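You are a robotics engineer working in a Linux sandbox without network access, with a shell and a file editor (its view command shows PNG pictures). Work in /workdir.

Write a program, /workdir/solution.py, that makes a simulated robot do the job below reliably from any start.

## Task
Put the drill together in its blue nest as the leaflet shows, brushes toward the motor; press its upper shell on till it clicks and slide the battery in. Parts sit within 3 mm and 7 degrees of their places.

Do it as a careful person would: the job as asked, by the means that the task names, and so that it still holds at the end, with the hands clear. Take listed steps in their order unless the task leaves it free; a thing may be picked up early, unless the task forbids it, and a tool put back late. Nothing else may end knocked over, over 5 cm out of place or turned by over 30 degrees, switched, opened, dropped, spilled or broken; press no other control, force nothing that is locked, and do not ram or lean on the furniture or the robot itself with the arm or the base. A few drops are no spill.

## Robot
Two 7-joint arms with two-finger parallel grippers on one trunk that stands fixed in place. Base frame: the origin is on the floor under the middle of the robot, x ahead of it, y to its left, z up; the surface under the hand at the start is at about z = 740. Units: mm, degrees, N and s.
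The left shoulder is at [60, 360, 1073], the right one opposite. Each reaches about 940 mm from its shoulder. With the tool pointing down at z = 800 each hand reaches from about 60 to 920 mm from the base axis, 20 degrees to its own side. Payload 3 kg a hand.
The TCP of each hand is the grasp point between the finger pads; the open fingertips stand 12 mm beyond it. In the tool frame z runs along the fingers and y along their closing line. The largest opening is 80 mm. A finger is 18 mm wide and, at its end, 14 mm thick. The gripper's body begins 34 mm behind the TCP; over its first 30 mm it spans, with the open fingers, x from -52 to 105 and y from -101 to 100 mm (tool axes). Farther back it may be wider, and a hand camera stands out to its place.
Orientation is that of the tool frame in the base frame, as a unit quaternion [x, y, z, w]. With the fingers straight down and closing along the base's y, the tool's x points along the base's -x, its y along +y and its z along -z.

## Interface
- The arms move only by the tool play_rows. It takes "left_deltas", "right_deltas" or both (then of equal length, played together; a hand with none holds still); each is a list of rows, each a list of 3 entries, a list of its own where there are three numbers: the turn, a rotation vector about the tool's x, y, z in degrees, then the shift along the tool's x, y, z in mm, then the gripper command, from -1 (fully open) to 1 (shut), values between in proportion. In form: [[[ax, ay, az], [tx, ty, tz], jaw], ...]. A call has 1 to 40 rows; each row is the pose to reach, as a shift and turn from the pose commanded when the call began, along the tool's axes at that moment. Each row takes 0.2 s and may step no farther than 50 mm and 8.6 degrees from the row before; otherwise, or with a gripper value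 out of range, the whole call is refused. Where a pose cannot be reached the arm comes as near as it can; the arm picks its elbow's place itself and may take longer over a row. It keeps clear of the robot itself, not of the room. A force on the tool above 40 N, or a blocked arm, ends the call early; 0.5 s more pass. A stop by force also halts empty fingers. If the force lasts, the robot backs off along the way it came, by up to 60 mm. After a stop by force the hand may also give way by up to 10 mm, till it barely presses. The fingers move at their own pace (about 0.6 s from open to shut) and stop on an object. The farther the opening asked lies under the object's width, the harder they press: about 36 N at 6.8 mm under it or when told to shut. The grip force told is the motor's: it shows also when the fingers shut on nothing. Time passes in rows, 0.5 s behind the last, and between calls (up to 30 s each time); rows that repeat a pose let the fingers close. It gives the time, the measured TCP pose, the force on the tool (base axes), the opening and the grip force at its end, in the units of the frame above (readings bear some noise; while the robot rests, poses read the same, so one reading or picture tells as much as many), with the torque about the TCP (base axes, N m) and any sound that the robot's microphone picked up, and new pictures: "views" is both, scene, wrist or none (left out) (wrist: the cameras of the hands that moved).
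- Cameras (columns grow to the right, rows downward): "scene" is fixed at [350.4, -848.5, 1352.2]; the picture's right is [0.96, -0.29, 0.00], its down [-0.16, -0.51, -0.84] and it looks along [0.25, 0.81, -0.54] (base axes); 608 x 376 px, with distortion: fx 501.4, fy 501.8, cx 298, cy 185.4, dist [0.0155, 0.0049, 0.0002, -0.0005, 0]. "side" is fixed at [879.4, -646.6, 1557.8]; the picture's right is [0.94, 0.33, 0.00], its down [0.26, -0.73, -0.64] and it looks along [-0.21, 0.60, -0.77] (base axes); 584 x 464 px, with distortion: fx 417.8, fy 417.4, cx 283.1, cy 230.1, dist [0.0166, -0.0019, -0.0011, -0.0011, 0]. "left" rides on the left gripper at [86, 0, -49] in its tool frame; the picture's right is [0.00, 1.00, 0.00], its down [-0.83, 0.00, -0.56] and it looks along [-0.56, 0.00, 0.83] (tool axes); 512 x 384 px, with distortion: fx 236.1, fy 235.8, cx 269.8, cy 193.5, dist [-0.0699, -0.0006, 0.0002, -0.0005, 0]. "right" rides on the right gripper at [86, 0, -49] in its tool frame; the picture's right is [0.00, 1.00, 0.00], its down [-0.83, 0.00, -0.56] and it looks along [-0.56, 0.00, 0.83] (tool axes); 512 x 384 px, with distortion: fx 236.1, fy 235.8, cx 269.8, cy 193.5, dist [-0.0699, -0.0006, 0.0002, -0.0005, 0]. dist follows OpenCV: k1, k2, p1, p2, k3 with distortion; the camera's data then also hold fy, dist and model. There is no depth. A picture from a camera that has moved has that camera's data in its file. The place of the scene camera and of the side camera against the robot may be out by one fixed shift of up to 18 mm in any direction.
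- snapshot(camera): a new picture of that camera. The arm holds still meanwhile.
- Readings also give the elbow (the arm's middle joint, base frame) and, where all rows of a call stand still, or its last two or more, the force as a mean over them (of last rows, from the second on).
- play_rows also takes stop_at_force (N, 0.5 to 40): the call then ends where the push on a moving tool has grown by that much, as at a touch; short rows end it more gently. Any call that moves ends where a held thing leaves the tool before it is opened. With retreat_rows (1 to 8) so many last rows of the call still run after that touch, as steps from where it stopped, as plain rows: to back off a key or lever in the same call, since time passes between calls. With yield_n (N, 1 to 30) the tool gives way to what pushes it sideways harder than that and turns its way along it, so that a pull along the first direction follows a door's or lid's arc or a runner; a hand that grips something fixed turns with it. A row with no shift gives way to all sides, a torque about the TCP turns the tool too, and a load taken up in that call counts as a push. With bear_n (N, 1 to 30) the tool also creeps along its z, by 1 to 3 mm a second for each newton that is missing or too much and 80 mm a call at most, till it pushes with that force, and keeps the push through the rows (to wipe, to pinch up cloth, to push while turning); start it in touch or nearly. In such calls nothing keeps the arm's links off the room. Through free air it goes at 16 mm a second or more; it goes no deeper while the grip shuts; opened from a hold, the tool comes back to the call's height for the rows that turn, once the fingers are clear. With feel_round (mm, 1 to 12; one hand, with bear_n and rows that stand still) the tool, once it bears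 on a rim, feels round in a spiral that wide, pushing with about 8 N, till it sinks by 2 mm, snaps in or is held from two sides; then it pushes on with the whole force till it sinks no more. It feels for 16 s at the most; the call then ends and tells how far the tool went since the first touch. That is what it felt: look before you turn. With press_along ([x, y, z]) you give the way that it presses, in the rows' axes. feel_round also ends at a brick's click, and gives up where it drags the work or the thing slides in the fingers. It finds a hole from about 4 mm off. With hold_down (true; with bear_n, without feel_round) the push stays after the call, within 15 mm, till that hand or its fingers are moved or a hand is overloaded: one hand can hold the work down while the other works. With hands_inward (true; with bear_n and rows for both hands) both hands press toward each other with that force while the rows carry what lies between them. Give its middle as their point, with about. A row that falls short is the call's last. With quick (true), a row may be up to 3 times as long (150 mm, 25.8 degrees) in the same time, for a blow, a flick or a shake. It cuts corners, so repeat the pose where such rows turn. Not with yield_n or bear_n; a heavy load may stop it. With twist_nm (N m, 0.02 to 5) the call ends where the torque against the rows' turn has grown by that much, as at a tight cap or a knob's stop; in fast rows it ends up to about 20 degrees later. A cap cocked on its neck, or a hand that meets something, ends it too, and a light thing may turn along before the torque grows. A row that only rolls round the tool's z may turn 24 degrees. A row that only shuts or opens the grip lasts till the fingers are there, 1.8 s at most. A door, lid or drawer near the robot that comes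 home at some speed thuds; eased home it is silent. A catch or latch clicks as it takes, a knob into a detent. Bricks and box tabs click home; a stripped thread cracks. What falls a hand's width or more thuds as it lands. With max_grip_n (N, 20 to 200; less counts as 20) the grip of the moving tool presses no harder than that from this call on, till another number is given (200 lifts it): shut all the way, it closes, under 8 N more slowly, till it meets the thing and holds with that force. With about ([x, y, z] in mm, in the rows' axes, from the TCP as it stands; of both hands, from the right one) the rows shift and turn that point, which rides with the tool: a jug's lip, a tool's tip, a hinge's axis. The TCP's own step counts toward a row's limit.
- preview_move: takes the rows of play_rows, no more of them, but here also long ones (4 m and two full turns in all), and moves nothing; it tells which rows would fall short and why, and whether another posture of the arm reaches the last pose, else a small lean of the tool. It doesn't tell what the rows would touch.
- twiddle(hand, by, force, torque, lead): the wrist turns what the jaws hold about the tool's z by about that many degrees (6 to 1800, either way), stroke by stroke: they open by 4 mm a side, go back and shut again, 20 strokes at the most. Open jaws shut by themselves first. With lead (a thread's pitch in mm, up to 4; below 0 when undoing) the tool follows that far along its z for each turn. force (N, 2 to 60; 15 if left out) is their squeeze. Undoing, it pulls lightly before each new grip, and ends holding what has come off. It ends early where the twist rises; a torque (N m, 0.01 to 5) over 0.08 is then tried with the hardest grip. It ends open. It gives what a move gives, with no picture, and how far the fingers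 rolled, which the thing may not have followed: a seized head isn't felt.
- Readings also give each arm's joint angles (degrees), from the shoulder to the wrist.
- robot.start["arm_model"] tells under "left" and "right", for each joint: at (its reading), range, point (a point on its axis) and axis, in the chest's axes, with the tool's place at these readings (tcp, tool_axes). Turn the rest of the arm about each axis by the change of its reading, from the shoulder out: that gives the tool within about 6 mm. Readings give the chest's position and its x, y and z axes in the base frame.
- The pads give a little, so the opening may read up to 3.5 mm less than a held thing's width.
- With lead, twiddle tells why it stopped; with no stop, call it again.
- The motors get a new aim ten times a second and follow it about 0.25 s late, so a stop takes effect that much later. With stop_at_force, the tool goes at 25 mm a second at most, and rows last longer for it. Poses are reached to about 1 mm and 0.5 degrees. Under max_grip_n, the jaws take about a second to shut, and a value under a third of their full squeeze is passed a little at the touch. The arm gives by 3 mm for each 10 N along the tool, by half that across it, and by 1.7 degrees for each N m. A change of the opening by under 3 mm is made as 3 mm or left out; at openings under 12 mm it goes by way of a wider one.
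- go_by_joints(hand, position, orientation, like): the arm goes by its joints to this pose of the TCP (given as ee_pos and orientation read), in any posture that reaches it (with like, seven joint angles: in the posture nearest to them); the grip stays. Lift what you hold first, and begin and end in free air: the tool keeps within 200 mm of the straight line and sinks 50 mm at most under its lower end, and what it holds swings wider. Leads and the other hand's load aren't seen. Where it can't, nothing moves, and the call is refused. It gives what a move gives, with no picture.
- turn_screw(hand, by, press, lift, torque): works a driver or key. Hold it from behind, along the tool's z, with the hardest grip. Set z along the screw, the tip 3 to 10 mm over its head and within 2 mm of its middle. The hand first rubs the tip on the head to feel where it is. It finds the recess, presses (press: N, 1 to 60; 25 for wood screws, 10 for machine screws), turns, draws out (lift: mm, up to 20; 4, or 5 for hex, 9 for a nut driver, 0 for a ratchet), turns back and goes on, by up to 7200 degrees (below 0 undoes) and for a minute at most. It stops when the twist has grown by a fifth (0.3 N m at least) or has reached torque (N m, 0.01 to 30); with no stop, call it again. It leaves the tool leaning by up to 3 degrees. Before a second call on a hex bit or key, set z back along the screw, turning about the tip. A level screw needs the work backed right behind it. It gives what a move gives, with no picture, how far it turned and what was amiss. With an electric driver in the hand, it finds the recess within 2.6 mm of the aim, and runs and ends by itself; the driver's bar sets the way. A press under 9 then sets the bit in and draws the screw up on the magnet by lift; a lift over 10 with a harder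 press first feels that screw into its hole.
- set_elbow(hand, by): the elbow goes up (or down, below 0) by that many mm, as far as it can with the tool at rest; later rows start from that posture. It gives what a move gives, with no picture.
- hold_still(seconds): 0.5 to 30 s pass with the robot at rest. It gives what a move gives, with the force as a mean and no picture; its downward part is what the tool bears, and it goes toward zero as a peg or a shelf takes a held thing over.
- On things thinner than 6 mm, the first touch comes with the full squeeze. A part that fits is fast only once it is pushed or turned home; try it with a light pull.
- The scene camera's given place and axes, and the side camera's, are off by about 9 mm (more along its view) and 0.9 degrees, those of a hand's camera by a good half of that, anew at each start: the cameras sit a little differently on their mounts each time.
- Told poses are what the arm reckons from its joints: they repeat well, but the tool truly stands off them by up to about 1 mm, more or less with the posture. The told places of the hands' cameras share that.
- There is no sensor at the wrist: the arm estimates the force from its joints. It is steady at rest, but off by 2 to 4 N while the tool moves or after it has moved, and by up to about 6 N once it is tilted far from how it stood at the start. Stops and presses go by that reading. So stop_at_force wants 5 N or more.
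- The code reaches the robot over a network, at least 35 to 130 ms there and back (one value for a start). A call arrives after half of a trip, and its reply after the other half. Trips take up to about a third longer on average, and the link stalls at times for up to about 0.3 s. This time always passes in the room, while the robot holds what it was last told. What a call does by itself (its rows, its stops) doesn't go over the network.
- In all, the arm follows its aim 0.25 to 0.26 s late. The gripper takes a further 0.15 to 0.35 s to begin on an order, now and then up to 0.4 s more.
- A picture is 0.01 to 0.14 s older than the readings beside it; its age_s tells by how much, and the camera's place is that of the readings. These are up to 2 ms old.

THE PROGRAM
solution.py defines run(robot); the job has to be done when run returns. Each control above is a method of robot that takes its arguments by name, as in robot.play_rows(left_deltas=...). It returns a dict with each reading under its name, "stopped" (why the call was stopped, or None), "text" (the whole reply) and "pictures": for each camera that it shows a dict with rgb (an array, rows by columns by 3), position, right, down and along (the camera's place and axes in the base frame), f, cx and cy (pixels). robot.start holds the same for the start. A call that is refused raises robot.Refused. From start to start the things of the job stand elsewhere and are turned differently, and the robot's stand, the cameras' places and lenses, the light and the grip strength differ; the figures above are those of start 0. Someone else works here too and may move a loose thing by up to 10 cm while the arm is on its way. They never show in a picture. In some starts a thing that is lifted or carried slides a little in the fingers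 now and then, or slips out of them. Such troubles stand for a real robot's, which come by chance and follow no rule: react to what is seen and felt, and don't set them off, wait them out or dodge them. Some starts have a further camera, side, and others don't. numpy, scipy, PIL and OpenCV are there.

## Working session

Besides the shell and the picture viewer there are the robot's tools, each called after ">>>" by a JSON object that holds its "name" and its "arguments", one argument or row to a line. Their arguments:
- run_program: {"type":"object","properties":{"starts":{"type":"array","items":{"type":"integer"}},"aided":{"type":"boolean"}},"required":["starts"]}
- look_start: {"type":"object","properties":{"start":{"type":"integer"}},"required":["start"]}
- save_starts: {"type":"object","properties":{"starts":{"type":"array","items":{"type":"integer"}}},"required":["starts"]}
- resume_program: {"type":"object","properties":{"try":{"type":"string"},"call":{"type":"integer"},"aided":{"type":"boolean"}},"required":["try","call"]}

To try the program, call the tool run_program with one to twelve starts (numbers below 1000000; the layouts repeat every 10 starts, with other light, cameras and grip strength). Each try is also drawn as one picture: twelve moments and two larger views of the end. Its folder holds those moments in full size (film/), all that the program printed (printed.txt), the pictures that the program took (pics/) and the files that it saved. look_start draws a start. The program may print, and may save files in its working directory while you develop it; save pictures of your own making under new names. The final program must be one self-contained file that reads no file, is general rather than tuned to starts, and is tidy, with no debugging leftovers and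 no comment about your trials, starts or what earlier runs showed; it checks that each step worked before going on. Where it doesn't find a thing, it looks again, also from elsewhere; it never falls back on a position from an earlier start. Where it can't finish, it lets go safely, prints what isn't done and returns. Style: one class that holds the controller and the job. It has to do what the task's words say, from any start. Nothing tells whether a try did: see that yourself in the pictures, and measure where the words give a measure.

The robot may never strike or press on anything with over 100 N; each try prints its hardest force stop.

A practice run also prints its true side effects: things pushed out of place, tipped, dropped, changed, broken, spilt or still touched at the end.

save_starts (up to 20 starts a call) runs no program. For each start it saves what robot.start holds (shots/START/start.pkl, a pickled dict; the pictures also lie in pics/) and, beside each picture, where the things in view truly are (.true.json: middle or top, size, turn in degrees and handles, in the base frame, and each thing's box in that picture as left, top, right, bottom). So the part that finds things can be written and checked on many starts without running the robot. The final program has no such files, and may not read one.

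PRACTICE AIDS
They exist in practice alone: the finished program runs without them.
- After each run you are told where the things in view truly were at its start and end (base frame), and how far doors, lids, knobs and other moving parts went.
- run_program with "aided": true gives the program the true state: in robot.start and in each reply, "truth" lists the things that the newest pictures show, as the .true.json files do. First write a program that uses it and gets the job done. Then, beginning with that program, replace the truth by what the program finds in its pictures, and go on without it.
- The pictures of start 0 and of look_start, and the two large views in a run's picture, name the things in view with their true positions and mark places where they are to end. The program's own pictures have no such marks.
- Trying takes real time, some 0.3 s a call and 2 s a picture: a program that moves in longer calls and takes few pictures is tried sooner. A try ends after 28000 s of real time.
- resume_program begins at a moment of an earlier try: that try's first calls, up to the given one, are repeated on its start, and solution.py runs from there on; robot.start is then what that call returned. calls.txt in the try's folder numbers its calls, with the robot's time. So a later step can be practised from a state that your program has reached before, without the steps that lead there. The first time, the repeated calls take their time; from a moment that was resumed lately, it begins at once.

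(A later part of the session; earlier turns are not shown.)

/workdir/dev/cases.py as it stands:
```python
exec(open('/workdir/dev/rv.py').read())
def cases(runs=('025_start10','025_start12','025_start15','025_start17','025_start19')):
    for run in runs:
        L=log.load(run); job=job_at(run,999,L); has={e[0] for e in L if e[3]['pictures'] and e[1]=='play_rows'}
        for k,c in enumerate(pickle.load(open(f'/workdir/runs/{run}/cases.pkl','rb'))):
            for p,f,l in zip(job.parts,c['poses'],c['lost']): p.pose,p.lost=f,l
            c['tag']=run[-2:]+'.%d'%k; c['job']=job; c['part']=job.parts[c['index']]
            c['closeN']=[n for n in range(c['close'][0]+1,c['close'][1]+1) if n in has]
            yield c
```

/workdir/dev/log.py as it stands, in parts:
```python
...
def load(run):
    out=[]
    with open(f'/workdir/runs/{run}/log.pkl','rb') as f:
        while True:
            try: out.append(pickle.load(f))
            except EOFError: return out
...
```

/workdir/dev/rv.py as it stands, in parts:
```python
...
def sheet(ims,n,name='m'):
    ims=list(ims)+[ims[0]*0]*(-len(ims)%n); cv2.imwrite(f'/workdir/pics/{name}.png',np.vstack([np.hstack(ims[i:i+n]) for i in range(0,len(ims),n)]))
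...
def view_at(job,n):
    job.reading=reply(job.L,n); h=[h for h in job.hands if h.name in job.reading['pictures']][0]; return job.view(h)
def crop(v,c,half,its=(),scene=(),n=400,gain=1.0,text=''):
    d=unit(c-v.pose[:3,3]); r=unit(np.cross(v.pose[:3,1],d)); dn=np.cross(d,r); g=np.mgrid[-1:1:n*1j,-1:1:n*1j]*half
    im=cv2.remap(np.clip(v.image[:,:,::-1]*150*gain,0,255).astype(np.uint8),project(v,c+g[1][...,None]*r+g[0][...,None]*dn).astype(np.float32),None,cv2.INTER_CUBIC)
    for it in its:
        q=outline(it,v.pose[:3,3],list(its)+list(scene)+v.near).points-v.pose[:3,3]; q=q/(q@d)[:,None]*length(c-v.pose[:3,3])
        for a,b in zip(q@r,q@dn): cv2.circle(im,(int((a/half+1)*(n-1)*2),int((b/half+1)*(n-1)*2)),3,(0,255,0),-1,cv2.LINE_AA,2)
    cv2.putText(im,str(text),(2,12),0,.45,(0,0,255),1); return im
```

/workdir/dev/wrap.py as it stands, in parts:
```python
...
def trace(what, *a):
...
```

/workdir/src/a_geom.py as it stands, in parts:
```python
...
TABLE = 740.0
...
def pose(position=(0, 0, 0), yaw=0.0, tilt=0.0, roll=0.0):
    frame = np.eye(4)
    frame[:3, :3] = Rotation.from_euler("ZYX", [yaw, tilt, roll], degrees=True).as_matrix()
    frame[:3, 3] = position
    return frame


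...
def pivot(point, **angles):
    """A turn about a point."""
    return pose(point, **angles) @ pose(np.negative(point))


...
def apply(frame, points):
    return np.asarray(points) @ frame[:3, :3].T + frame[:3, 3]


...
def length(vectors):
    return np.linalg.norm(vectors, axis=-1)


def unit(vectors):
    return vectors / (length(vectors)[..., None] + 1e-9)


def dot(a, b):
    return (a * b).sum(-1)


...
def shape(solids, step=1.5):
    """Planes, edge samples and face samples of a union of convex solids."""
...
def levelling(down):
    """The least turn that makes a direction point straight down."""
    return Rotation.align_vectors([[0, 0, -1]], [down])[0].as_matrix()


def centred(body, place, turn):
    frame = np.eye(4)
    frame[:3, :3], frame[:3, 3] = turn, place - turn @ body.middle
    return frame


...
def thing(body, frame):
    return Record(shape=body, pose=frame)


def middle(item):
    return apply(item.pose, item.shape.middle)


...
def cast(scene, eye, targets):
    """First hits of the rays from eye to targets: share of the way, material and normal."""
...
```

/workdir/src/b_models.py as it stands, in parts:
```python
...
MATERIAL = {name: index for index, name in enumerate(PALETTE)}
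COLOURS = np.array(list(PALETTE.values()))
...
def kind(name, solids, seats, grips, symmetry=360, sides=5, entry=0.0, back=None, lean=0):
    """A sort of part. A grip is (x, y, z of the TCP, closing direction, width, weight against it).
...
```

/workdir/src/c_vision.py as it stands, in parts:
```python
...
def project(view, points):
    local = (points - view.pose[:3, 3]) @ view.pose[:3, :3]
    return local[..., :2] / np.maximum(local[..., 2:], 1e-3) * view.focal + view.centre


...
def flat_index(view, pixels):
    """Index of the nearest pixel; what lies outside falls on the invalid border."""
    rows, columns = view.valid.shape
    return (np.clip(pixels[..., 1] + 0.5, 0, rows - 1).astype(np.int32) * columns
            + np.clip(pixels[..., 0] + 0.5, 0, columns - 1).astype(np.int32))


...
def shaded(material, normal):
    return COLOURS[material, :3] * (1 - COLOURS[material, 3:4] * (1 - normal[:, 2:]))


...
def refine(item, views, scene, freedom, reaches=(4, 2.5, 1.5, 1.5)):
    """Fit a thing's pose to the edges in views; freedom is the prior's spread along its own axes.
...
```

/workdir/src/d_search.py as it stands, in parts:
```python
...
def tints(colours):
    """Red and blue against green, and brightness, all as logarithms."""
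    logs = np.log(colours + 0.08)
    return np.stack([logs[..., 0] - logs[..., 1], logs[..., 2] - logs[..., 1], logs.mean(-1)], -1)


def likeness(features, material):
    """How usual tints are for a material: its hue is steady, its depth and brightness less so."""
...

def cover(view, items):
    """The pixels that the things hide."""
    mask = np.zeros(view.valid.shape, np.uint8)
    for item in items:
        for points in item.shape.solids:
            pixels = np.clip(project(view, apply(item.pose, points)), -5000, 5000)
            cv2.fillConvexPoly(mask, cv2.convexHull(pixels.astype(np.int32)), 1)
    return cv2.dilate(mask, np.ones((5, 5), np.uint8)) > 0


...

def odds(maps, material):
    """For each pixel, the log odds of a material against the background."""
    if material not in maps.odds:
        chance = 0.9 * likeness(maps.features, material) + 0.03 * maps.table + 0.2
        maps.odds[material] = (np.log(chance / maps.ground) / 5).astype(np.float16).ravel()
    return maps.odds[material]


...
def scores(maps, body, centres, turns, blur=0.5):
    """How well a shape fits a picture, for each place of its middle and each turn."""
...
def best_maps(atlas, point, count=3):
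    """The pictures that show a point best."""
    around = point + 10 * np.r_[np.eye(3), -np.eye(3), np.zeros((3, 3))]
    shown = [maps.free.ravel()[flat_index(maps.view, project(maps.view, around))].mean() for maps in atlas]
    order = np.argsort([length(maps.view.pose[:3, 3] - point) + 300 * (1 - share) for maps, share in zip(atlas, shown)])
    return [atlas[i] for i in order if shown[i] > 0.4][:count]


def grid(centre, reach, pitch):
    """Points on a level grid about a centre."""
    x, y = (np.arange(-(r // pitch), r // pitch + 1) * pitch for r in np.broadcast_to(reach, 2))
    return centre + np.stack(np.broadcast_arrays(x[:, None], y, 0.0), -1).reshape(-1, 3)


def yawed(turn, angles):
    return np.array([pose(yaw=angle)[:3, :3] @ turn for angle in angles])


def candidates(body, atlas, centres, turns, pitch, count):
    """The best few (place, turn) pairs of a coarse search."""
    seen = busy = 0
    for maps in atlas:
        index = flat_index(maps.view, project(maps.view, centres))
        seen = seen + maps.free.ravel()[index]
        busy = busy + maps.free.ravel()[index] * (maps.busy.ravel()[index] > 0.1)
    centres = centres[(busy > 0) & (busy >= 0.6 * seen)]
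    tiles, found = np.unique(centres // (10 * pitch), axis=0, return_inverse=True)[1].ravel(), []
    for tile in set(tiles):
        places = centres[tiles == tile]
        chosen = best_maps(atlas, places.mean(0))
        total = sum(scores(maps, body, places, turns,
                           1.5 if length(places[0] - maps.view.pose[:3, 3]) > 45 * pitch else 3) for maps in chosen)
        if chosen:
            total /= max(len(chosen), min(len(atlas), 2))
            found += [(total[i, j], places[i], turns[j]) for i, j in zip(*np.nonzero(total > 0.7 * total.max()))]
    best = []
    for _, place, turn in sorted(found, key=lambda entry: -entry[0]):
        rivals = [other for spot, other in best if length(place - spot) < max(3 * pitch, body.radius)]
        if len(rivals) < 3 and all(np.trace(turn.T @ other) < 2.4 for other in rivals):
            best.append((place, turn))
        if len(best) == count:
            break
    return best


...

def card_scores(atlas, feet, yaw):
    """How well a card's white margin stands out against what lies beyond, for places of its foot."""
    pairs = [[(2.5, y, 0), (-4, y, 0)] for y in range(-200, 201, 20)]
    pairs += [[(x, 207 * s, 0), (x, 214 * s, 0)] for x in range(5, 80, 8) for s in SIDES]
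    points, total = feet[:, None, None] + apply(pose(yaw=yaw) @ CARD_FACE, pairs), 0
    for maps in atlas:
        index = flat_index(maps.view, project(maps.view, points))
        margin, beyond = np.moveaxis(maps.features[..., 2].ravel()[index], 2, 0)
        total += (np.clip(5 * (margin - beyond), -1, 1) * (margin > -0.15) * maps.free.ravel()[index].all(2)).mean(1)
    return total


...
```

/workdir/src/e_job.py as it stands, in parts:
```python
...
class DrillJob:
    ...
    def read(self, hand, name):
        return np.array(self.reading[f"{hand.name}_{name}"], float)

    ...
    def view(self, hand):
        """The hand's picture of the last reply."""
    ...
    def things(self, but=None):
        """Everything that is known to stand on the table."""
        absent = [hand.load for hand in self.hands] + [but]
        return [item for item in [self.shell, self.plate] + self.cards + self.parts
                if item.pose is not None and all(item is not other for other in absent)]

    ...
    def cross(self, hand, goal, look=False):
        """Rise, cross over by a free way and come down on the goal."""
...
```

View /workdir/pics/m.png

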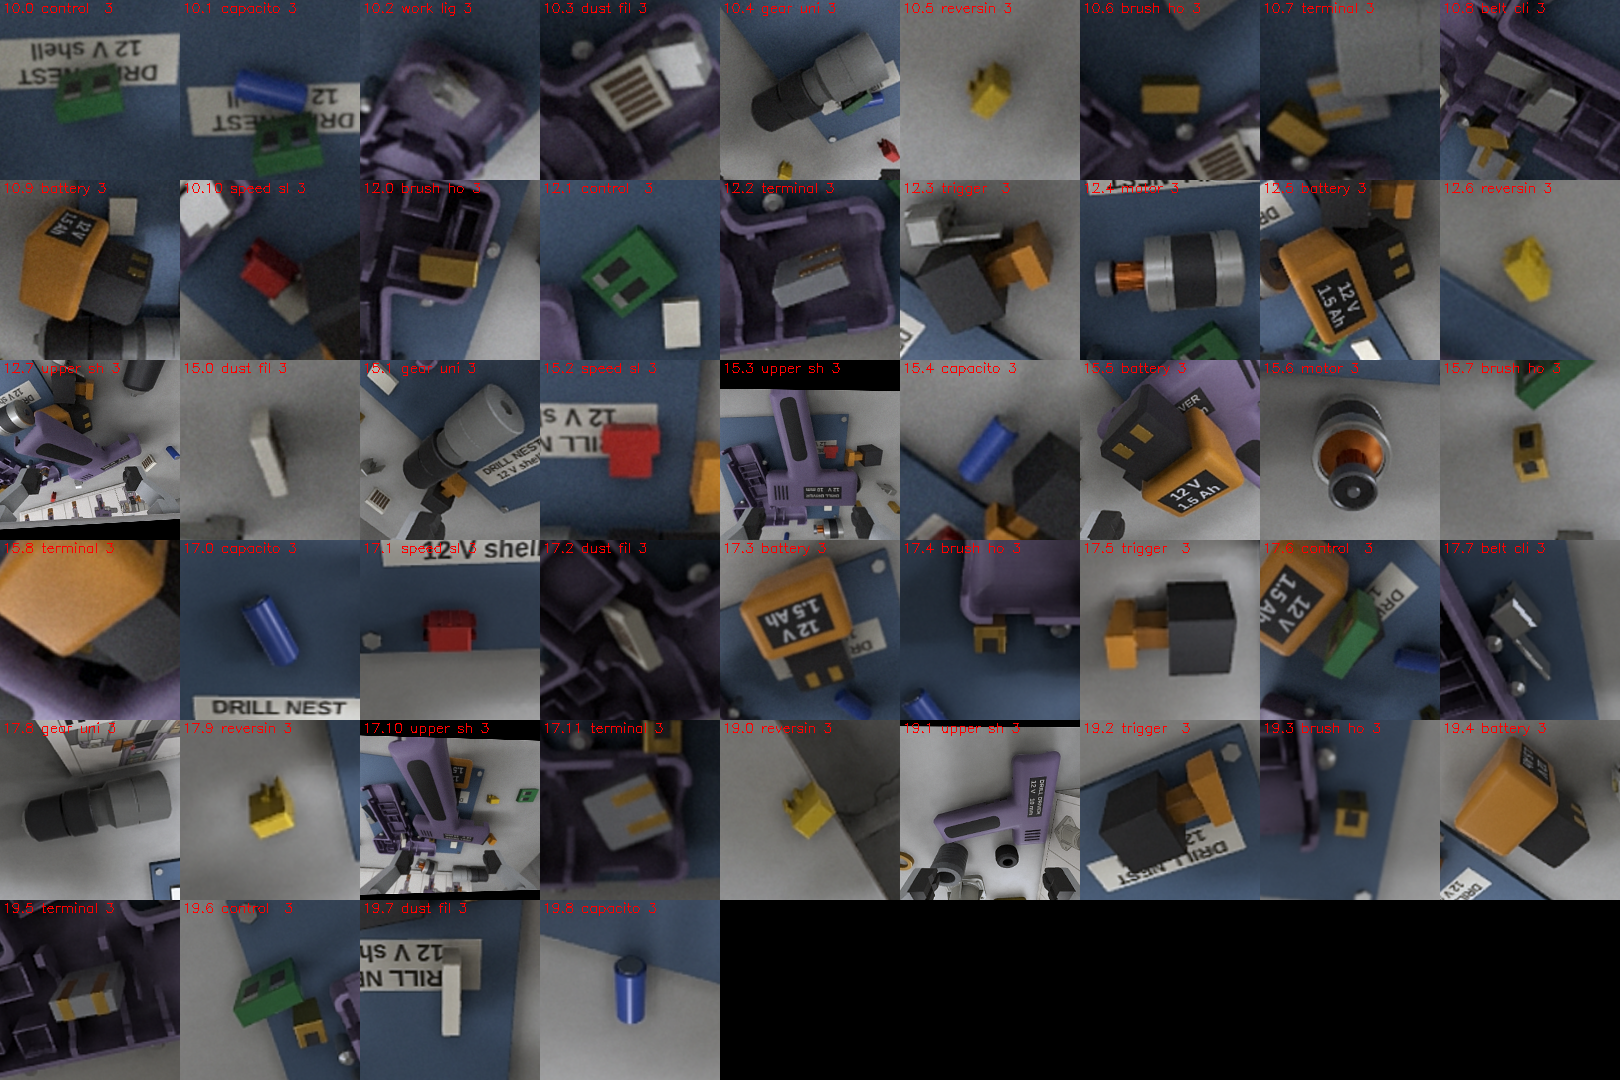

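```bash
cd /workdir; export OMP_NUM_THREADS=1 OPENBLAS_NUM_THREADS=1
python3 - <<'E'
s=open('src/d_search.py').read()
def rep(a,b,new):
    global s
    i=s.index(a); j=s.index(b,i); s=s[:i]+new+s[j:]
rep('def cover(','def odds(','''def grown(mask, size=5):
    return cv2.dilate(mask.astype(np.uint8), np.ones((size, size), np.uint8)) > 0


def cover(view, items, material=None):
    """The pixels that the things hide, or their solids of one material."""
    mask = np.zeros(view.valid.shape, np.uint8)
    for item in items:
        for points, its_material in zip(item.shape.solids, item.shape.material):
            if material in (None, its_material):
                pixels = np.clip(project(view, apply(item.pose, points)), -5000, 5000)
                cv2.fillConvexPoly(mask, cv2.convexHull(pixels.astype(np.int32)), 1)
    return grown(mask)


def evidence(view, known=(), hidden=()):
    """Maps of a picture for searching. Known things are background; what hidden ones cover is left out.

    An edge is a complex number whose angle is twice that of its normal.
    """
    smooth, covered = cv2.GaussianBlur(view.image, None, 0.6), cover(view, known)
    features = tints(smooth)
    level = cv2.medianBlur(np.clip(features[::4, ::4, 2] * 100 + 150, 100, 180).astype(np.uint8), 15)
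    features[..., 2] -= cv2.resize((level.astype(np.float32) - 150) / 100, view.valid.shape[::-1])
    usual = likeness(features, MATERIAL["table"]) * grown(~covered, 9)
    for material in {material for item in known for material in item.shape.material}:
        mask = cover(view, known, material)
        usual[mask] = np.maximum(usual[mask], likeness(features[mask], material))
    dx, dy = (cv2.Sobel(np.log(smooth + 0.25), cv2.CV_32F, a, 1 - a, scale=1 / 8) for a in (1, 0))
    doubled = ((dx + 1j * dy) ** 2).sum(2)
    size = np.sqrt(abs(doubled))
    strength = np.clip((size - 0.012) / (1.4 * cv2.blur(size, (7, 7)) + 0.015), 0, 1)
    fresh = strength * (~covered | grown(usual < 1))
    return Record(view=view, features=features, usual=usual, odds={}, blurred={},
                  ground=0.85 * usual + 0.05 * likeness(features, MATERIAL["plate"]) + 0.2,
                  edges=doubled / (size ** 2 + 1e-9) * (0.7 * fresh + 0.3 * strength),
                  busy=cv2.blur(np.maximum(fresh, usual < 1), (9, 9)),
                  free=view.valid & ~cover(view, [*hidden, *view.near]))


''')
s=s.replace('0.03 * maps.table','0.03 * maps.usual')
rep('def candidates(','def card_scores(','''def matches(body, atlas, centres, turns, pitch):
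    """The fair matches of a coarse search, as (score, place, turn)."""
    seen = busy = 0
    for maps in atlas:
        index = flat_index(maps.view, project(maps.view, centres))
        seen = seen + maps.free.ravel()[index]
        busy = busy + maps.free.ravel()[index] * (maps.busy.ravel()[index] > 0.1)
    centres = centres[(busy > 0) & (busy >= 0.6 * seen)]
    tiles = np.unique(centres[:, :2] // (10 * pitch), axis=0, return_inverse=True)[1].ravel()
    for tile in set(tiles):
        places = centres[tiles == tile]
        chosen = best_maps(atlas, places.mean(0))
        total = sum(scores(maps, body, places, turns,
                           1.5 if length(places[0] - maps.view.pose[:3, 3]) > 45 * pitch else 3) for maps in chosen)
        if chosen:
            total /= max(len(chosen), min(len(atlas), 2))
            yield from ((total[i, j], places[i], turns[j]) for i, j in zip(*np.nonzero(total > 0.7 * total.max())))


def polish(body, atlas, place, turn, scene, pitch=4.0, sweep=15.0, loose=False):
    """Search finely near a guess and fit the edges; the thing with its score, or None.

    It keeps its height and lean unless it is loose.
    """
    chosen, steps = best_maps(atlas, place), np.linspace(-1, 1, 7)
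    if not chosen:
        return None
    shifts = np.array(list(product(steps, steps, steps[::2] if loose else [0])))
    spins = np.array(list(product(steps[::3], repeat=3) if loose else product([0], [0], steps)))
    for share, blur in ((0.8, 1.5), (0.5, 1.0), (0.3, 0.5)) if loose else ((1, 1.0), (1 / 3, 0.5)):
        places = place + 1.5 * pitch * share * shifts
        turns = Rotation.from_rotvec(sweep * share * spins, degrees=True).as_matrix() @ turn
        total = sum(scores(maps, body, places, turns, blur) for maps in chosen)
        i, j = np.unravel_index(total.argmax(), total.shape)
        place, turn = places[i], turns[j]
    item, up = thing(body, centred(body, place, turn)), abs(turn[2])
    freedom = (2, 2, 2, 6, 6, 6) if loose else np.r_[2 - 1.7 * up, 5 * up]
    refine(item, [maps.view for maps in chosen], scene, freedom, (2.5, 1.5))
    item.score = sum(scores(maps, body, middle(item)[None], item.pose[None, :3, :3]).item()
                     for maps in chosen) / max(len(chosen), min(len(atlas), 2))
    return item


def identify(body, atlas, trials, scene, pitch, count=8, alike=3, loose=False):
    """The best match of a shape, or None; a trial is an array of places for its middle with one of turns.

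    So many guesses are polished, no more than alike of them at one place.
    """
    found, guesses = [match for trial in trials for match in matches(body, atlas, *trial, pitch)], []
    for _, place, turn in sorted(found, key=lambda match: -match[0]):
        rivals = [other for spot, other in guesses if length(place - spot) < max(3 * pitch, body.radius)]
        if len(rivals) < alike and all(np.trace(turn.T @ other) < 2.4 for other in rivals):
            guesses.append((place, turn))
        if len(guesses) == count:
            break
    items = [polish(body, atlas, place, turn, scene, pitch, loose=loose) for place, turn in guesses]
    return max(filter(None, items), key=lambda item: item.score, default=None)


def sphere(count):
    """Directions strewn evenly all round."""
    z, around = np.linspace(-1, 1, count), 2.39996 * np.arange(count)
    return np.c_[np.sqrt(1 - z ** 2) * np.cos(around), np.sqrt(1 - z ** 2) * np.sin(around), z]


''')
open('src/d_search.py','w').write(s)
E
cat > /tmp/far.py <<'E'
exec(open('/workdir/dev/cases.py').read())
def tidy(job,part):
    # believed things: leave out earlier drops whose attitude is not known
    return [o for o in job.things(part) if all(o is not c for c in job.cards) and not getattr(o,'lost',False)]
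def far(job,part,views,centre,reach):
    body=part.shape; known=tidy(job,part); pitch=max(4,body.radius/9)
    atlas=[evidence(v,known,job.cards) for v in views]
    spots,eye=grid(np.r_[centre[:2],TABLE],reach,pitch),np.r_[centre[:2],TABLE+1e4]
    spots[:,2]=eye[2]+np.minimum(cast([job.table]+known,eye,spots)[0],1)*(TABLE-eye[2])
    trials=[(spots+(0,0,(body.corners@d).max()-body.middle@d),yawed(levelling(d),np.arange(0,part.kind.symmetry if d[2]==-1 else 360,15 if body.radius>40 else 22.5))) for d in part.kind.downs]
    return identify(body,atlas,trials,[job.shell,job.plate,job.table],pitch,12)
if __name__=='__main__':
  for i,c in enumerate(cases()):
    if i%2!=int(sys.argv[1]): continue
    job=c['job']; p=c['part']; t=c['truth']; t0=time.time()
    f=far(job,p,[view_at(job,n) for n in c['far']],c['target'],140)
    print(c['tag'],p.kind.name[:9],c['where'],'err %.0f score %.2f'%(length(middle(f)-t['centre']),f.score) if f else None,'%.0fs'%(time.time()-t0),flush=True)
E
(python3 /tmp/far.py 0 > /tmp/f0.txt 2>&1 &  python3 /tmp/far.py 1 > /tmp/f1.txt 2>&1; wait); sort -V /tmp/f0.txt /tmp/f1.txt | paste - - 
```

```text
10.0 control b plate err 1 score 0.66 4s	10.1 capacitor plate err 1 score 0.51 4s
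10.2 work ligh shell err 4 score 0.47 10s	10.3 dust filt table err 1 score 0.67 6s
10.4 gear unit plate err 33 score 0.07 3s	10.5 reversing table err 1 score 0.59 8s
10.6 brush hol plate err 1 score 0.79 6s	10.7 terminal  shell err 63 score 0.41 4s
10.8 belt clip shell err 8 score 0.45 10s	10.9 battery plate err 5 score 0.41 14s
10.10 speed sli plate err 1 score 0.34 8s	12.0 brush hol shell err 15 score 0.30 6s
12.1 control b shell err 1 score 0.78 6s	12.2 terminal  shell err 1 score 0.42 5s
12.3 trigger s plate err 1 score 0.44 10s	12.4 motor plate err 1 score 0.48 7s
12.5 battery plate err 5 score 0.25 9s	12.6 reversing shell err 1 score 0.62 9s
12.7 upper she plate err 35 score 0.25 5s	15.0 dust filt table err 0 score 0.49 7s
15.1 gear unit plate err 34 score 0.15 3s	15.2 speed sli plate err 1 score 0.67 7s
15.3 upper she plate err 15 score 0.29 4s	15.4 capacitor plate err 1 score 0.81 3s
15.5 battery plate err 52 score 0.10 13s	15.6 motor plate err 7 score 0.18 7s
15.7 brush hol table err 1 score 0.68 7s	15.8 terminal  plate err 173 score 0.13 5s
17.0 capacitor shell err 1 score 0.74 3s	17.1 speed sli plate err 1 score 0.70 8s
17.2 dust filt shell err 6 score 0.59 7s	17.3 battery plate err 1 score 0.64 11s
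17.4 brush hol shell err 3 score 0.50 7s	17.5 trigger s plate err 1 score 0.71 9s
17.6 control b plate err 138 score 0.19 7s	17.7 belt clip shell err 0 score 0.33 7s
17.8 gear unit table err 1 score 0.33 5s	17.9 reversing table err 1 score 0.63 8s
17.10 upper she plate err 40 score 0.22 5s	17.11 terminal  shell err 3 score 0.36 5s
19.0 reversing table err 1 score 0.68 6s	19.1 upper she table err 1 score 0.63 6s
19.2 trigger s plate err 3 score 0.36 5s	19.3 brush hol shell err 0 score 0.52 5s
19.4 battery plate err 1 score 0.59 9s	19.5 terminal  shell err 3 score 0.46 4s
19.6 control b shell err 1 score 0.66 5s	19.7 dust filt plate err 1 score 0.52 6s
19.8 capacitor shell err 3 score 0.65 4s	
```

```bash
cd /workdir; export OMP_NUM_THREADS=1 OPENBLAS_NUM_THREADS=1
cat > /tmp/a.py <<'E'
__name__='x'
exec(open('/tmp/far.py').read())
ims=[]
for c in cases(('025_start10','025_start15')):
    if c['tag'] not in('10.4','15.1'): continue
    job=c['job']; p=c['part']; t=c['truth']; views=[view_at(job,n) for n in c['far']]
    it=thing(p.shape,centred(p.shape,np.array(t['centre']),pose(yaw=t['yaw'])[:3,:3]))
    atlas=[evidence(v,tidy(job,p),job.cards) for v in views]
    print([round(scores(m,p.shape,middle(it)[None],it.pose[None,:3,:3]).item(),2) for m in atlas],[round(scores(m,p.shape,middle(it)[None],it.pose[None,:3,:3],1.5).item(),2) for m in atlas])
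    print([m.busy.ravel()[flat_index(m.view,project(m.view,middle(it)))] for m in atlas])
    for m in atlas[:2]:
        ims+=[crop(m.view,middle(it),90,[it],n=300)]
        v=Record(**vars(m.view)); v.image=np.dstack([m.busy,abs(m.edges),m.usual<1]).astype(np.float32)*1.6; ims+=[crop(v,middle(it),90,n=300)]
sheet(ims,4)
E
python3 /tmp/a.py
```

```text
[0.43, 0.34, 0.34, 0.42] [0.49, 0.4, 0.35, 0.58]
[np.float32(0.0), np.float32(0.0), np.float32(0.0), np.float32(0.0)]
[0.46, 0.39, 0.33, 0.46] [0.54, 0.43, 0.39, 0.51]
[np.float32(0.0), np.float32(0.0), np.float32(0.0), np.float32(0.0)]
```

View /workdir/pics/m.png

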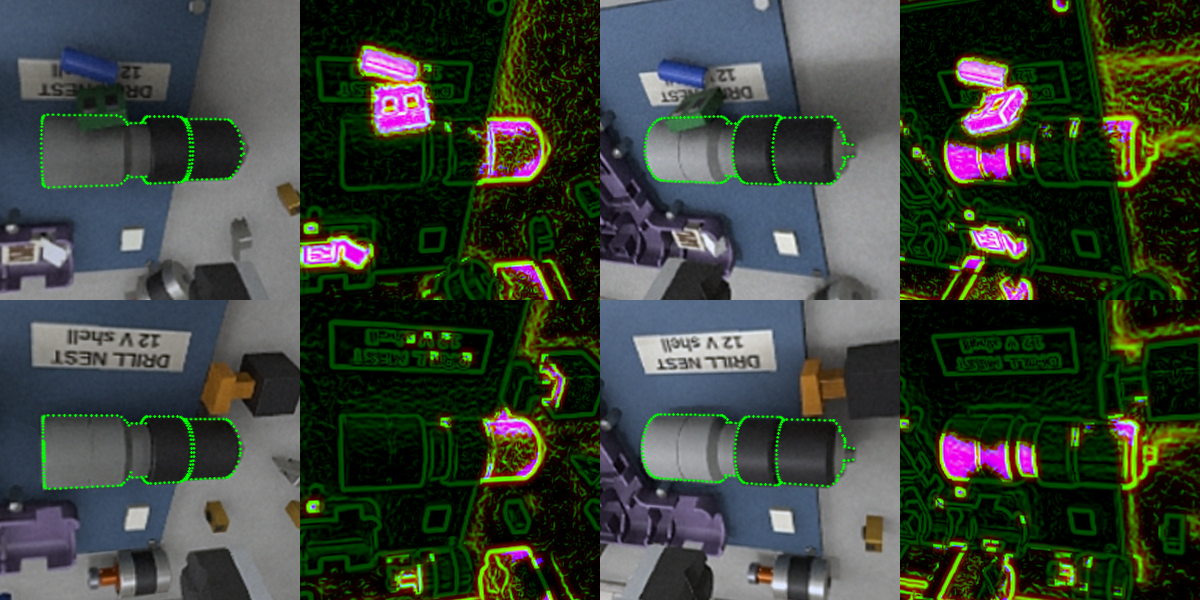

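```bash
cd /workdir; export OMP_NUM_THREADS=1 OPENBLAS_NUM_THREADS=1
python3 - <<'E'
s=open('src/d_search.py').read()
def rep(a,b,new):
    global s
    i=s.index(a); j=s.index(b,i); s=s[:i]+new+s[j:]
rep('def cover(','def evidence(','''def silhouettes(view, items):
    """The material and the outline in pixels of each solid of the things."""
    return [(material, cv2.convexHull(np.clip(project(view, apply(item.pose, points)), -5000, 5000).astype(np.int32)))
            for item in items for points, material in zip(item.shape.solids, item.shape.material)]


def painted(view, outlines, filled=True):
    mask = np.zeros(view.valid.shape, np.uint8)
    for _, corners in outlines:
        cv2.drawContours(mask, [corners], 0, 1, cv2.FILLED if filled else 1)
    return grown(mask)


def cover(view, items):
    """The pixels that the things hide."""
    return painted(view, silhouettes(view, items))


''')
s=s.replace('''    smooth, covered = cv2.GaussianBlur(view.image, None, 0.6), cover(view, known)''','''    smooth, outlines = cv2.GaussianBlur(view.image, None, 0.6), silhouettes(view, known)''')
s=s.replace('grown(~covered, 9)','grown(~painted(view, outlines), 9)')
s=s.replace('''    for material in {material for item in known for material in item.shape.material}:
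        mask = cover(view, known, material)
''','''    for material in {material for material, _ in outlines}:
        mask = painted(view, [solid for solid in outlines if solid[0] == material])
''')
s=s.replace('(~covered | grown(usual < 1))','(~painted(view, outlines, filled=False) | grown(usual < 1))')
s=s.replace('centres = centres[(busy > 0) & (busy >= 0.6 * seen)]','centres = centres[(seen > 0) & (busy >= 0.6 * seen * (body.radius < 35))]')
open('src/d_search.py','w').write(s)
E
cat > /tmp/close.py <<'E'
__name__='x'
exec(open('/tmp/far.py').read())
def close(job,part,views,centre):
    body=part.shape; known=tidy(job,part); pitch=max(4,body.radius/9); scene=[job.table]+known
    atlas=[evidence(v,known,job.cards) for v in views]
    spots,eye=grid(np.r_[centre[:2],TABLE],3.2*pitch,pitch),np.r_[centre[:2],TABLE+1e4]
    spots[:,2]=eye[2]+np.minimum(cast(scene,eye,spots)[0],1)*(TABLE-eye[2])
    yaws=np.arange(0,360,15 if body.radius>40 else 22.5)
    trials=[(spots+(0,0,(body.corners@d).max()-body.middle@d),yawed(levelling(d),yaws)) for d in part.kind.downs]
    t0=time.time(); a=identify(body,atlas,trials,scene,pitch,10,10); t1=time.time()
    c=middle(a) if a and a.score>.3 else centre
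    places=np.concatenate([grid(c+(0,0,z*pitch),2.1*pitch,pitch) for z in range(-3,4)])
    b=identify(body,atlas,[(places,yawed(levelling(d),yaws)) for d in sphere(60)],scene,pitch,10,10,True)
    return a,b,t1-t0,time.time()-t1
rng=np.random.default_rng(0); out=[]
for i,c in enumerate(cases()):
    if i%2!=int(sys.argv[1]): continue
    job=c['job']; p=c['part']; t=c['truth']; views=[view_at(job,n) for n in c['closeN']]
    a,b,ta,tb=close(job,p,views,t['centre']+rng.uniform(-4,4,3))
    d=lambda f:'e%2.0f t%3.0f s%.2f'%(length(middle(f)-t['centre']),np.degrees(np.arccos(np.clip(f.pose[2,2],-1,1))),f.score) if f else None
    print(c['tag'],p.kind.name[:6],'t%d'%t['tilt'],'|',d(a),'|',d(b),'| %.0f %.0fs'%(ta,tb),flush=True); out.append((c['tag'],a and a.pose,b and b.pose))
    p.shape.templates.clear()
pickle.dump(out,open('/tmp/close%s.pkl'%sys.argv[1],'wb'))
E
(python3 /tmp/close.py 0 > /tmp/f0.txt 2>&1 &  python3 /tmp/close.py 1 > /tmp/f1.txt 2>&1; wait); sort -V /tmp/f0.txt /tmp/f1.txt | paste - - 
```

```text
10.0 contro t0 | e 1 t  0 s0.52 | e 1 t  0 s0.52 | 3 15s	10.1 capaci t90 | e 0 t 90 s0.34 | e 0 t 90 s0.35 | 1 16s
10.2 work l t100 | e 3 t180 s0.35 | e 1 t 97 s0.61 | 3 12s	10.3 dust f t88 | e 1 t 90 s0.69 | e 1 t 87 s0.78 | 3 15s
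10.4 gear u t64 | e 1 t  0 s0.57 | e 0 t  6 s0.59 | 1 22s	10.5 revers t0 | e 0 t  0 s0.63 | e 1 t  3 s0.62 | 3 14s
10.6 brush  t90 | e 1 t 90 s0.68 | e 1 t 91 s0.68 | 3 14s	10.7 termin t90 | e 2 t 90 s0.45 | e 2 t 92 s0.47 | 2 17s
10.8 belt c t90 | e10 t  0 s0.25 | e 1 t 88 s0.53 | 3 12s	10.9 batter t86 | e 5 t 90 s0.25 | e 1 t 87 s0.56 | 7 16s
10.10 speed  t0 | e 1 t  0 s0.38 | e 1 t  2 s0.38 | 3 14s	12.0 brush  t76 | e 5 t 90 s0.40 | e 2 t104 s0.66 | 3 13s
12.1 contro t90 | e 1 t 90 s0.66 | e 1 t 90 s0.67 | 3 15s	12.2 termin t90 | e 1 t 90 s0.46 | e 1 t 90 s0.43 | 2 16s
12.3 trigge t90 | e 1 t 90 s0.42 | e 1 t 91 s0.43 | 3 14s	12.4 motor t17 | e 1 t  0 s0.58 | e 1 t174 s0.61 | 3 20s
12.5 batter t29 | e 5 t178 s0.21 | e 1 t 30 s0.70 | 6 16s	12.6 revers t90 | e 0 t 90 s0.69 | e 0 t 88 s0.69 | 2 14s
12.7 upper  t21 | e37 t  0 s0.21 | e 1 t 21 s0.76 | 1 29s	15.0 dust f t0 | e 1 t  0 s0.55 | e 1 t  1 s0.57 | 2 17s
15.1 gear u t14 | e 1 t  0 s0.57 | e 1 t 51 s0.60 | 1 24s	15.2 speed  t90 | e 1 t 90 s0.61 | e 1 t 86 s0.59 | 4 15s
15.3 upper  t12 | e13 t  0 s0.34 | e 1 t 12 s0.78 | 2 27s	15.4 capaci t90 | e 1 t 90 s0.53 | e 1 t 90 s0.54 | 2 16s
15.5 batter t11 | e54 t 90 s0.00 | e 1 t 11 s0.51 | 4 19s	15.6 motor t90 | e 7 t 90 s0.02 | e 1 t 89 s0.48 | 3 19s
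15.7 brush  t0 | e 1 t  0 s0.76 | e 1 t  0 s0.76 | 2 15s	15.8 termin t90 | None | None | 1 7s
17.0 capaci t90 | e 1 t 90 s0.67 | e 1 t 94 s0.68 | 1 15s	17.1 speed  t0 | e 1 t  0 s0.66 | e 1 t  1 s0.65 | 4 14s
17.2 dust f t90 | e 1 t 90 s0.40 | e 1 t 89 s0.64 | 3 14s	17.3 batter t0 | e 0 t  0 s0.60 | e 1 t  1 s0.59 | 8 17s
17.4 brush  t0 | e 1 t  0 s0.51 | e 1 t  0 s0.51 | 3 12s	17.5 trigge t90 | e 1 t 90 s0.60 | e 1 t 91 s0.60 | 4 13s
17.6 contro t0 | e39 t  0 s-0.15 | e 1 t  0 s0.47 | 1 14s	17.7 belt c t0 | e 0 t  0 s0.45 | e 0 t  1 s0.44 | 3 14s
17.8 gear u t42 | e 1 t  0 s0.50 | e 0 t  4 s0.50 | 2 23s	17.9 revers t0 | e 1 t  0 s0.72 | e 1 t  1 s0.73 | 3 13s
17.10 upper  t20 | e38 t  0 s0.18 | e 1 t 20 s0.66 | 2 29s	17.11 termin t83 | e 2 t 90 s0.44 | e 1 t 84 s0.57 | 2 15s
19.0 revers t0 | e 1 t  0 s0.67 | e 0 t  1 s0.66 | 3 12s	19.1 upper  t0 | e 1 t  0 s0.74 | e 1 t  0 s0.74 | 2 29s
19.2 trigge t0 | e 0 t  0 s0.61 | e 0 t  0 s0.61 | 3 14s	19.3 brush  t0 | e 1 t  0 s0.59 | e 1 t  1 s0.58 | 3 13s
19.4 batter t90 | e 0 t 90 s0.68 | e 1 t 90 s0.69 | 5 16s	19.5 termin t9 | e 2 t  0 s0.32 | e 0 t  9 s0.52 | 2 14s
19.6 contro t0 | e 1 t  0 s0.65 | e 1 t  0 s0.65 | 2 13s	19.7 dust f t0 | e 1 t  0 s0.64 | e 1 t  0 s0.64 | 2 16s
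19.8 capaci t77 | e 3 t 90 s0.61 | e 1 t105 s0.87 | 1 12s	
```

```bash
cd /workdir; export OMP_NUM_THREADS=1 OPENBLAS_NUM_THREADS=1
cat > /tmp/a.py <<'E'
exec(open('/workdir/dev/cases.py').read())
R={t:(a,b) for k in '01' for t,a,b in pickle.load(open('/tmp/close%s.pkl'%k,'rb'))}
ims=[]
for c in cases():
    if c['tag'] not in('10.1','15.4','17.0','19.8','10.6','12.0','10.3','17.2','10.7','12.1'): continue
    job=c['job']; p=c['part']; t=c['truth']; f=R[c['tag']][1]; m=apply(f,p.shape.middle)
    for n in c['closeN']:
        v=view_at(job,n); im=crop(v,m,26,n=240,gain=1.5,text=c['tag'])
        d=unit(m-v.pose[:3,3]); r=unit(np.cross(v.pose[:3,1],d)); dn=np.cross(d,r); z=f[:3,2]
        cv2.arrowedLine(im,(210,210),(int(210+25*z@r),int(210+25*z@dn)),(0,255,0),1); ims.append(im)
sheet(ims,6)
E
python3 /tmp/a.py
```

```text
(no output)
```

View /workdir/pics/m.png

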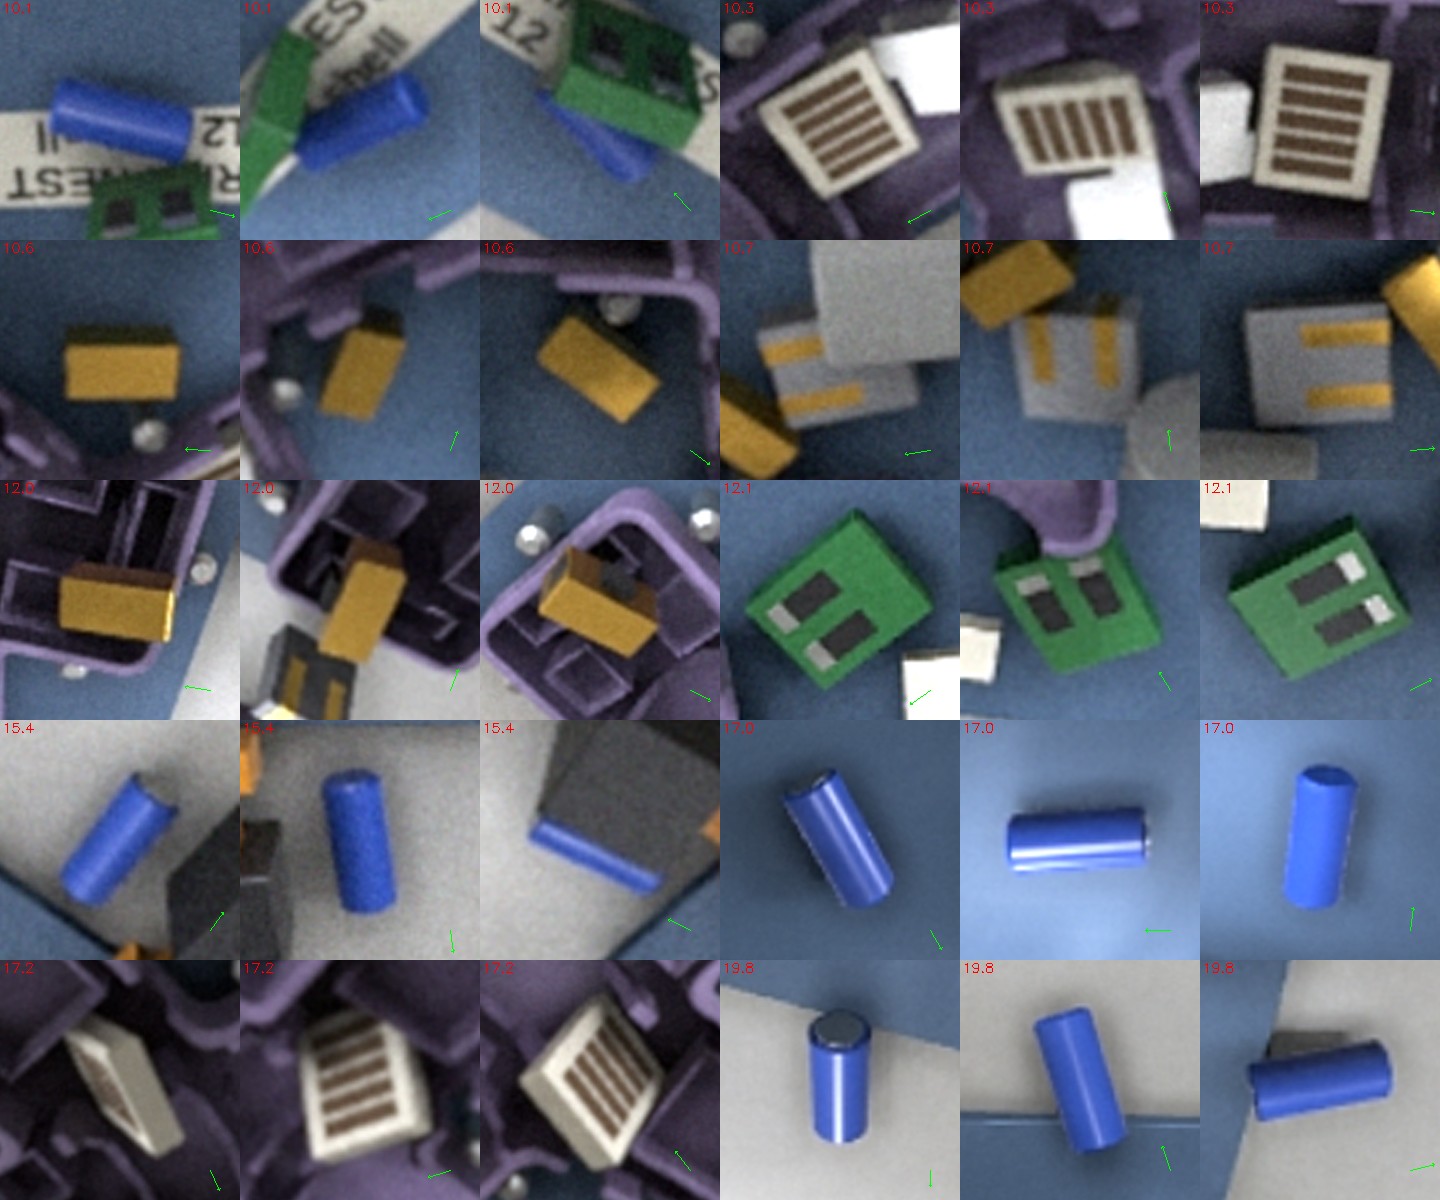

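```bash
cd /workdir; export OMP_NUM_THREADS=1 OPENBLAS_NUM_THREADS=1
python3 - <<'E'
s=open('src/d_search.py').read()
s=s.replace('''def sphere(count):''','''def preference(item, twin, atlas, scene):
    """How much better the pictures' colours suit a thing's twin of the same outline, where the two differ."""
    points, total = apply(item.pose, item.shape.faces[:, :3]), 0.0
    for maps in atlas:
        eye, index = maps.view.pose[:3, 3], flat_index(maps.view, project(maps.view, points))
        (share, own, normal), (its_share, its, _) = (cast([which] + scene, eye, points) for which in (item, twin))
        facing = dot(normal, unit(eye - points)) * maps.free.ravel()[index]
        for i in np.flatnonzero((share > 0.999) & (abs(its_share - 1) < 0.01) & (own != its)):
            total += facing[i] * float(odds(maps, its[i])[index[i]] - odds(maps, own[i])[index[i]])
    return total


def sphere(count):''')
open('src/d_search.py','w').write(s)
E
cat > /tmp/a.py <<'E'
__name__='x'
exec(open('/tmp/far.py').read())
R={t:(a,b) for k in '01' for t,a,b in pickle.load(open('/tmp/close%s.pkl'%k,'rb'))}
out=[]
for c in cases():
    job=c['job']; p=c['part']; t=c['truth']; f=R[c['tag']][1]
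    if f is None or p.shape.radius>30: continue
    known=tidy(job,p); atlas=[evidence(view_at(job,n),known,job.cards) for n in c['closeN']]
    it=thing(p.shape,f); tw=thing(p.shape,f@pivot(p.shape.middle,tilt=180))
    sc=lambda o:np.mean([scores(m,p.shape,middle(o)[None],o.pose[None,:3,:3]).item() for m in atlas])
    out.append('%s %s t%d/%d pref %.1f ds %.2f'%(p.kind.name[:6],c['tag'],t['tilt'],np.degrees(np.arccos(f[2,2])),preference(it,tw,atlas,known),sc(tw)-sc(it)))
out.sort(); print(*['%-42s'%o+'\n'*(i%3==2) for i,o in enumerate(out)],sep='')
E
python3 /tmp/a.py
```

```text
belt c 10.8 t90/87 pref 0.0 ds -0.41      belt c 17.7 t0/0 pref 0.8 ds -0.53        brush  10.6 t90/91 pref -1.3 ds -0.01     
brush  12.0 t76/104 pref -0.2 ds -0.02    brush  15.7 t0/0 pref 7.2 ds -0.02        brush  17.4 t0/0 pref 6.7 ds -0.03        
brush  19.3 t0/0 pref 8.3 ds -0.02        capaci 10.1 t90/90 pref -4.3 ds -0.03     capaci 15.4 t90/89 pref -8.2 ds -0.02     
capaci 17.0 t90/93 pref -2.0 ds -0.05     capaci 19.8 t77/105 pref -11.1 ds -0.10   contro 10.0 t0/0 pref -30.5 ds -0.11      
contro 12.1 t90/90 pref -117.2 ds -0.24   contro 17.6 t0/0 pref -15.9 ds -0.12      contro 19.6 t0/0 pref -24.7 ds -0.11      
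dust f 10.3 t88/86 pref 0.0 ds -0.04      dust f 15.0 t0/0 pref 0.0 ds -0.04        dust f 17.2 t90/89 pref 0.0 ds -0.03      
dust f 19.7 t0/0 pref 0.0 ds -0.04        revers 10.5 t0/2 pref 0.0 ds -0.19        revers 12.6 t90/88 pref 0.0 ds -0.18      
revers 17.9 t0/0 pref 0.0 ds -0.27        revers 19.0 t0/0 pref 0.0 ds -0.22        speed  10.10 t0/1 pref -0.0 ds -0.11      
speed  15.2 t90/85 pref -0.8 ds -0.23     speed  17.1 t0/0 pref -0.1 ds -0.21       termin 10.7 t90/91 pref -163.8 ds -0.20   
termin 12.2 t90/89 pref -42.7 ds -0.11    termin 17.11 t83/84 pref -171.3 ds -0.25  termin 19.5 t9/9 pref -73.1 ds -0.18      
work l 10.2 t100/97 pref -0.0 ds -0.18    
```

```bash
cd /workdir; export OMP_NUM_THREADS=1 OPENBLAS_NUM_THREADS=1
python3 - <<'E'
s=open('src/d_search.py').read()
def rep(a,b,new):
    global s
    i=s.index(a); j=s.index(b,i); s=s[:i]+new+s[j:]
rep('def preference(','def sphere(','''def preference(item, twin, atlas, scene):
    """How much better the pictures' hues suit a thing's twin of the same outline, where the two differ."""
    points, total = apply(item.pose, item.shape.faces[:, :3]), 0.0
    for maps in atlas:
        eye, index = maps.view.pose[:3, 3], flat_index(maps.view, project(maps.view, points))
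        (share, own, normal), (its_share, its, _) = (cast([which] + scene, eye, points) for which in (item, twin))
        telling = (share > 0.999) & (abs(its_share - 1) < 0.01) & maps.free.ravel()[index]
        seen = maps.features.reshape(-1, 3)[index, :2]
        misses = [length(seen - tints(0.8 * shaded(material, normal))[:, :2]) for material in (own, its)]
        total += (misses[0] - misses[1]) * telling @ dot(normal, unit(eye - points))
    return total


''')
open('src/d_search.py','w').write(s)
E
python3 /tmp/a.py
```

```text
belt c 10.8 t90/87 pref 0.0 ds -0.41      belt c 17.7 t0/0 pref 0.1 ds -0.53        brush  10.6 t90/91 pref -1.6 ds -0.01     
brush  12.0 t76/104 pref 1.4 ds -0.02     brush  15.7 t0/0 pref -3.1 ds -0.02       brush  17.4 t0/0 pref -5.4 ds -0.03       
brush  19.3 t0/0 pref -4.3 ds -0.02       capaci 10.1 t90/90 pref -5.2 ds -0.03     capaci 15.4 t90/89 pref -4.1 ds -0.02     
capaci 17.0 t90/93 pref 2.1 ds -0.05      capaci 19.8 t77/105 pref -0.8 ds -0.10    contro 10.0 t0/0 pref -15.6 ds -0.11      
contro 12.1 t90/90 pref -66.3 ds -0.24    contro 17.6 t0/0 pref -12.7 ds -0.12      contro 19.6 t0/0 pref -15.4 ds -0.11      
dust f 10.3 t88/86 pref 0.0 ds -0.04      dust f 15.0 t0/0 pref 0.0 ds -0.04        dust f 17.2 t90/89 pref 0.0 ds -0.03      
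dust f 19.7 t0/0 pref 0.0 ds -0.04        revers 10.5 t0/2 pref 0.0 ds -0.19        revers 12.6 t90/88 pref 0.0 ds -0.18      
revers 17.9 t0/0 pref 0.0 ds -0.27        revers 19.0 t0/0 pref 0.0 ds -0.22        speed  10.10 t0/1 pref 0.5 ds -0.11       
speed  15.2 t90/85 pref 0.1 ds -0.23      speed  17.1 t0/0 pref 0.2 ds -0.21        termin 10.7 t90/91 pref -61.5 ds -0.20    
termin 12.2 t90/89 pref -16.3 ds -0.11    termin 17.11 t83/84 pref -65.5 ds -0.25   termin 19.5 t9/9 pref -31.1 ds -0.18      
work l 10.2 t100/97 pref -0.0 ds -0.18    
```

```bash
cd /workdir; export OMP_NUM_THREADS=1 OPENBLAS_NUM_THREADS=1
python3 - <<'E'
s=open('src/d_search.py').read()
def rep(a,b,new):
    global s
    i=s.index(a); j=s.index(b,i); s=s[:i]+new+s[j:]
rep('def preference(','def sphere(','''def preference(item, twin, atlas, scene):
    """How much better the pictures' hues suit a thing's twin of the same outline, where the two differ."""
    points, total, main = apply(item.pose, item.shape.faces[:, :3]), 0.0, item.shape.material[0]
    for maps in atlas:
        eye, index = maps.view.pose[:3, 3], flat_index(maps.view, project(maps.view, points))
        (share, own, normal), (its_share, its, _) = (cast([which] + scene, eye, points) for which in (item, twin))
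        shown = (share > 0.999) & (abs(its_share - 1) < 0.01) & maps.free.ravel()[index]
        seen, hues = maps.features.reshape(-1, 3)[index, :2], tints(0.8 * COLOURS[:, :3])[:, :2]
        if (shown & (own == main)).any():
            hues[main] = np.median(seen[shown & (own == main)], axis=0)
        total += (length(seen - hues[own]) - length(seen - hues[its])) * shown @ dot(normal, unit(eye - points))
    return total


''')
open('src/d_search.py','w').write(s)
E
python3 /tmp/a.py | head -5
```

```text
belt c 10.8 t90/87 pref 0.0 ds -0.41      belt c 17.7 t0/0 pref -0.0 ds -0.53       brush  10.6 t90/91 pref -1.0 ds -0.01     
brush  12.0 t76/104 pref 1.5 ds -0.02     brush  15.7 t0/0 pref -0.9 ds -0.02       brush  17.4 t0/0 pref -1.2 ds -0.03       
brush  19.3 t0/0 pref 0.6 ds -0.02        capaci 10.1 t90/90 pref -3.9 ds -0.03     capaci 15.4 t90/89 pref -4.4 ds -0.02     
capaci 17.0 t90/93 pref 4.5 ds -0.05      capaci 19.8 t77/105 pref -1.5 ds -0.10    contro 10.0 t0/0 pref -14.1 ds -0.11      
contro 12.1 t90/90 pref -74.0 ds -0.24    contro 17.6 t0/0 pref -14.1 ds -0.12      contro 19.6 t0/0 pref -16.7 ds -0.11      
```

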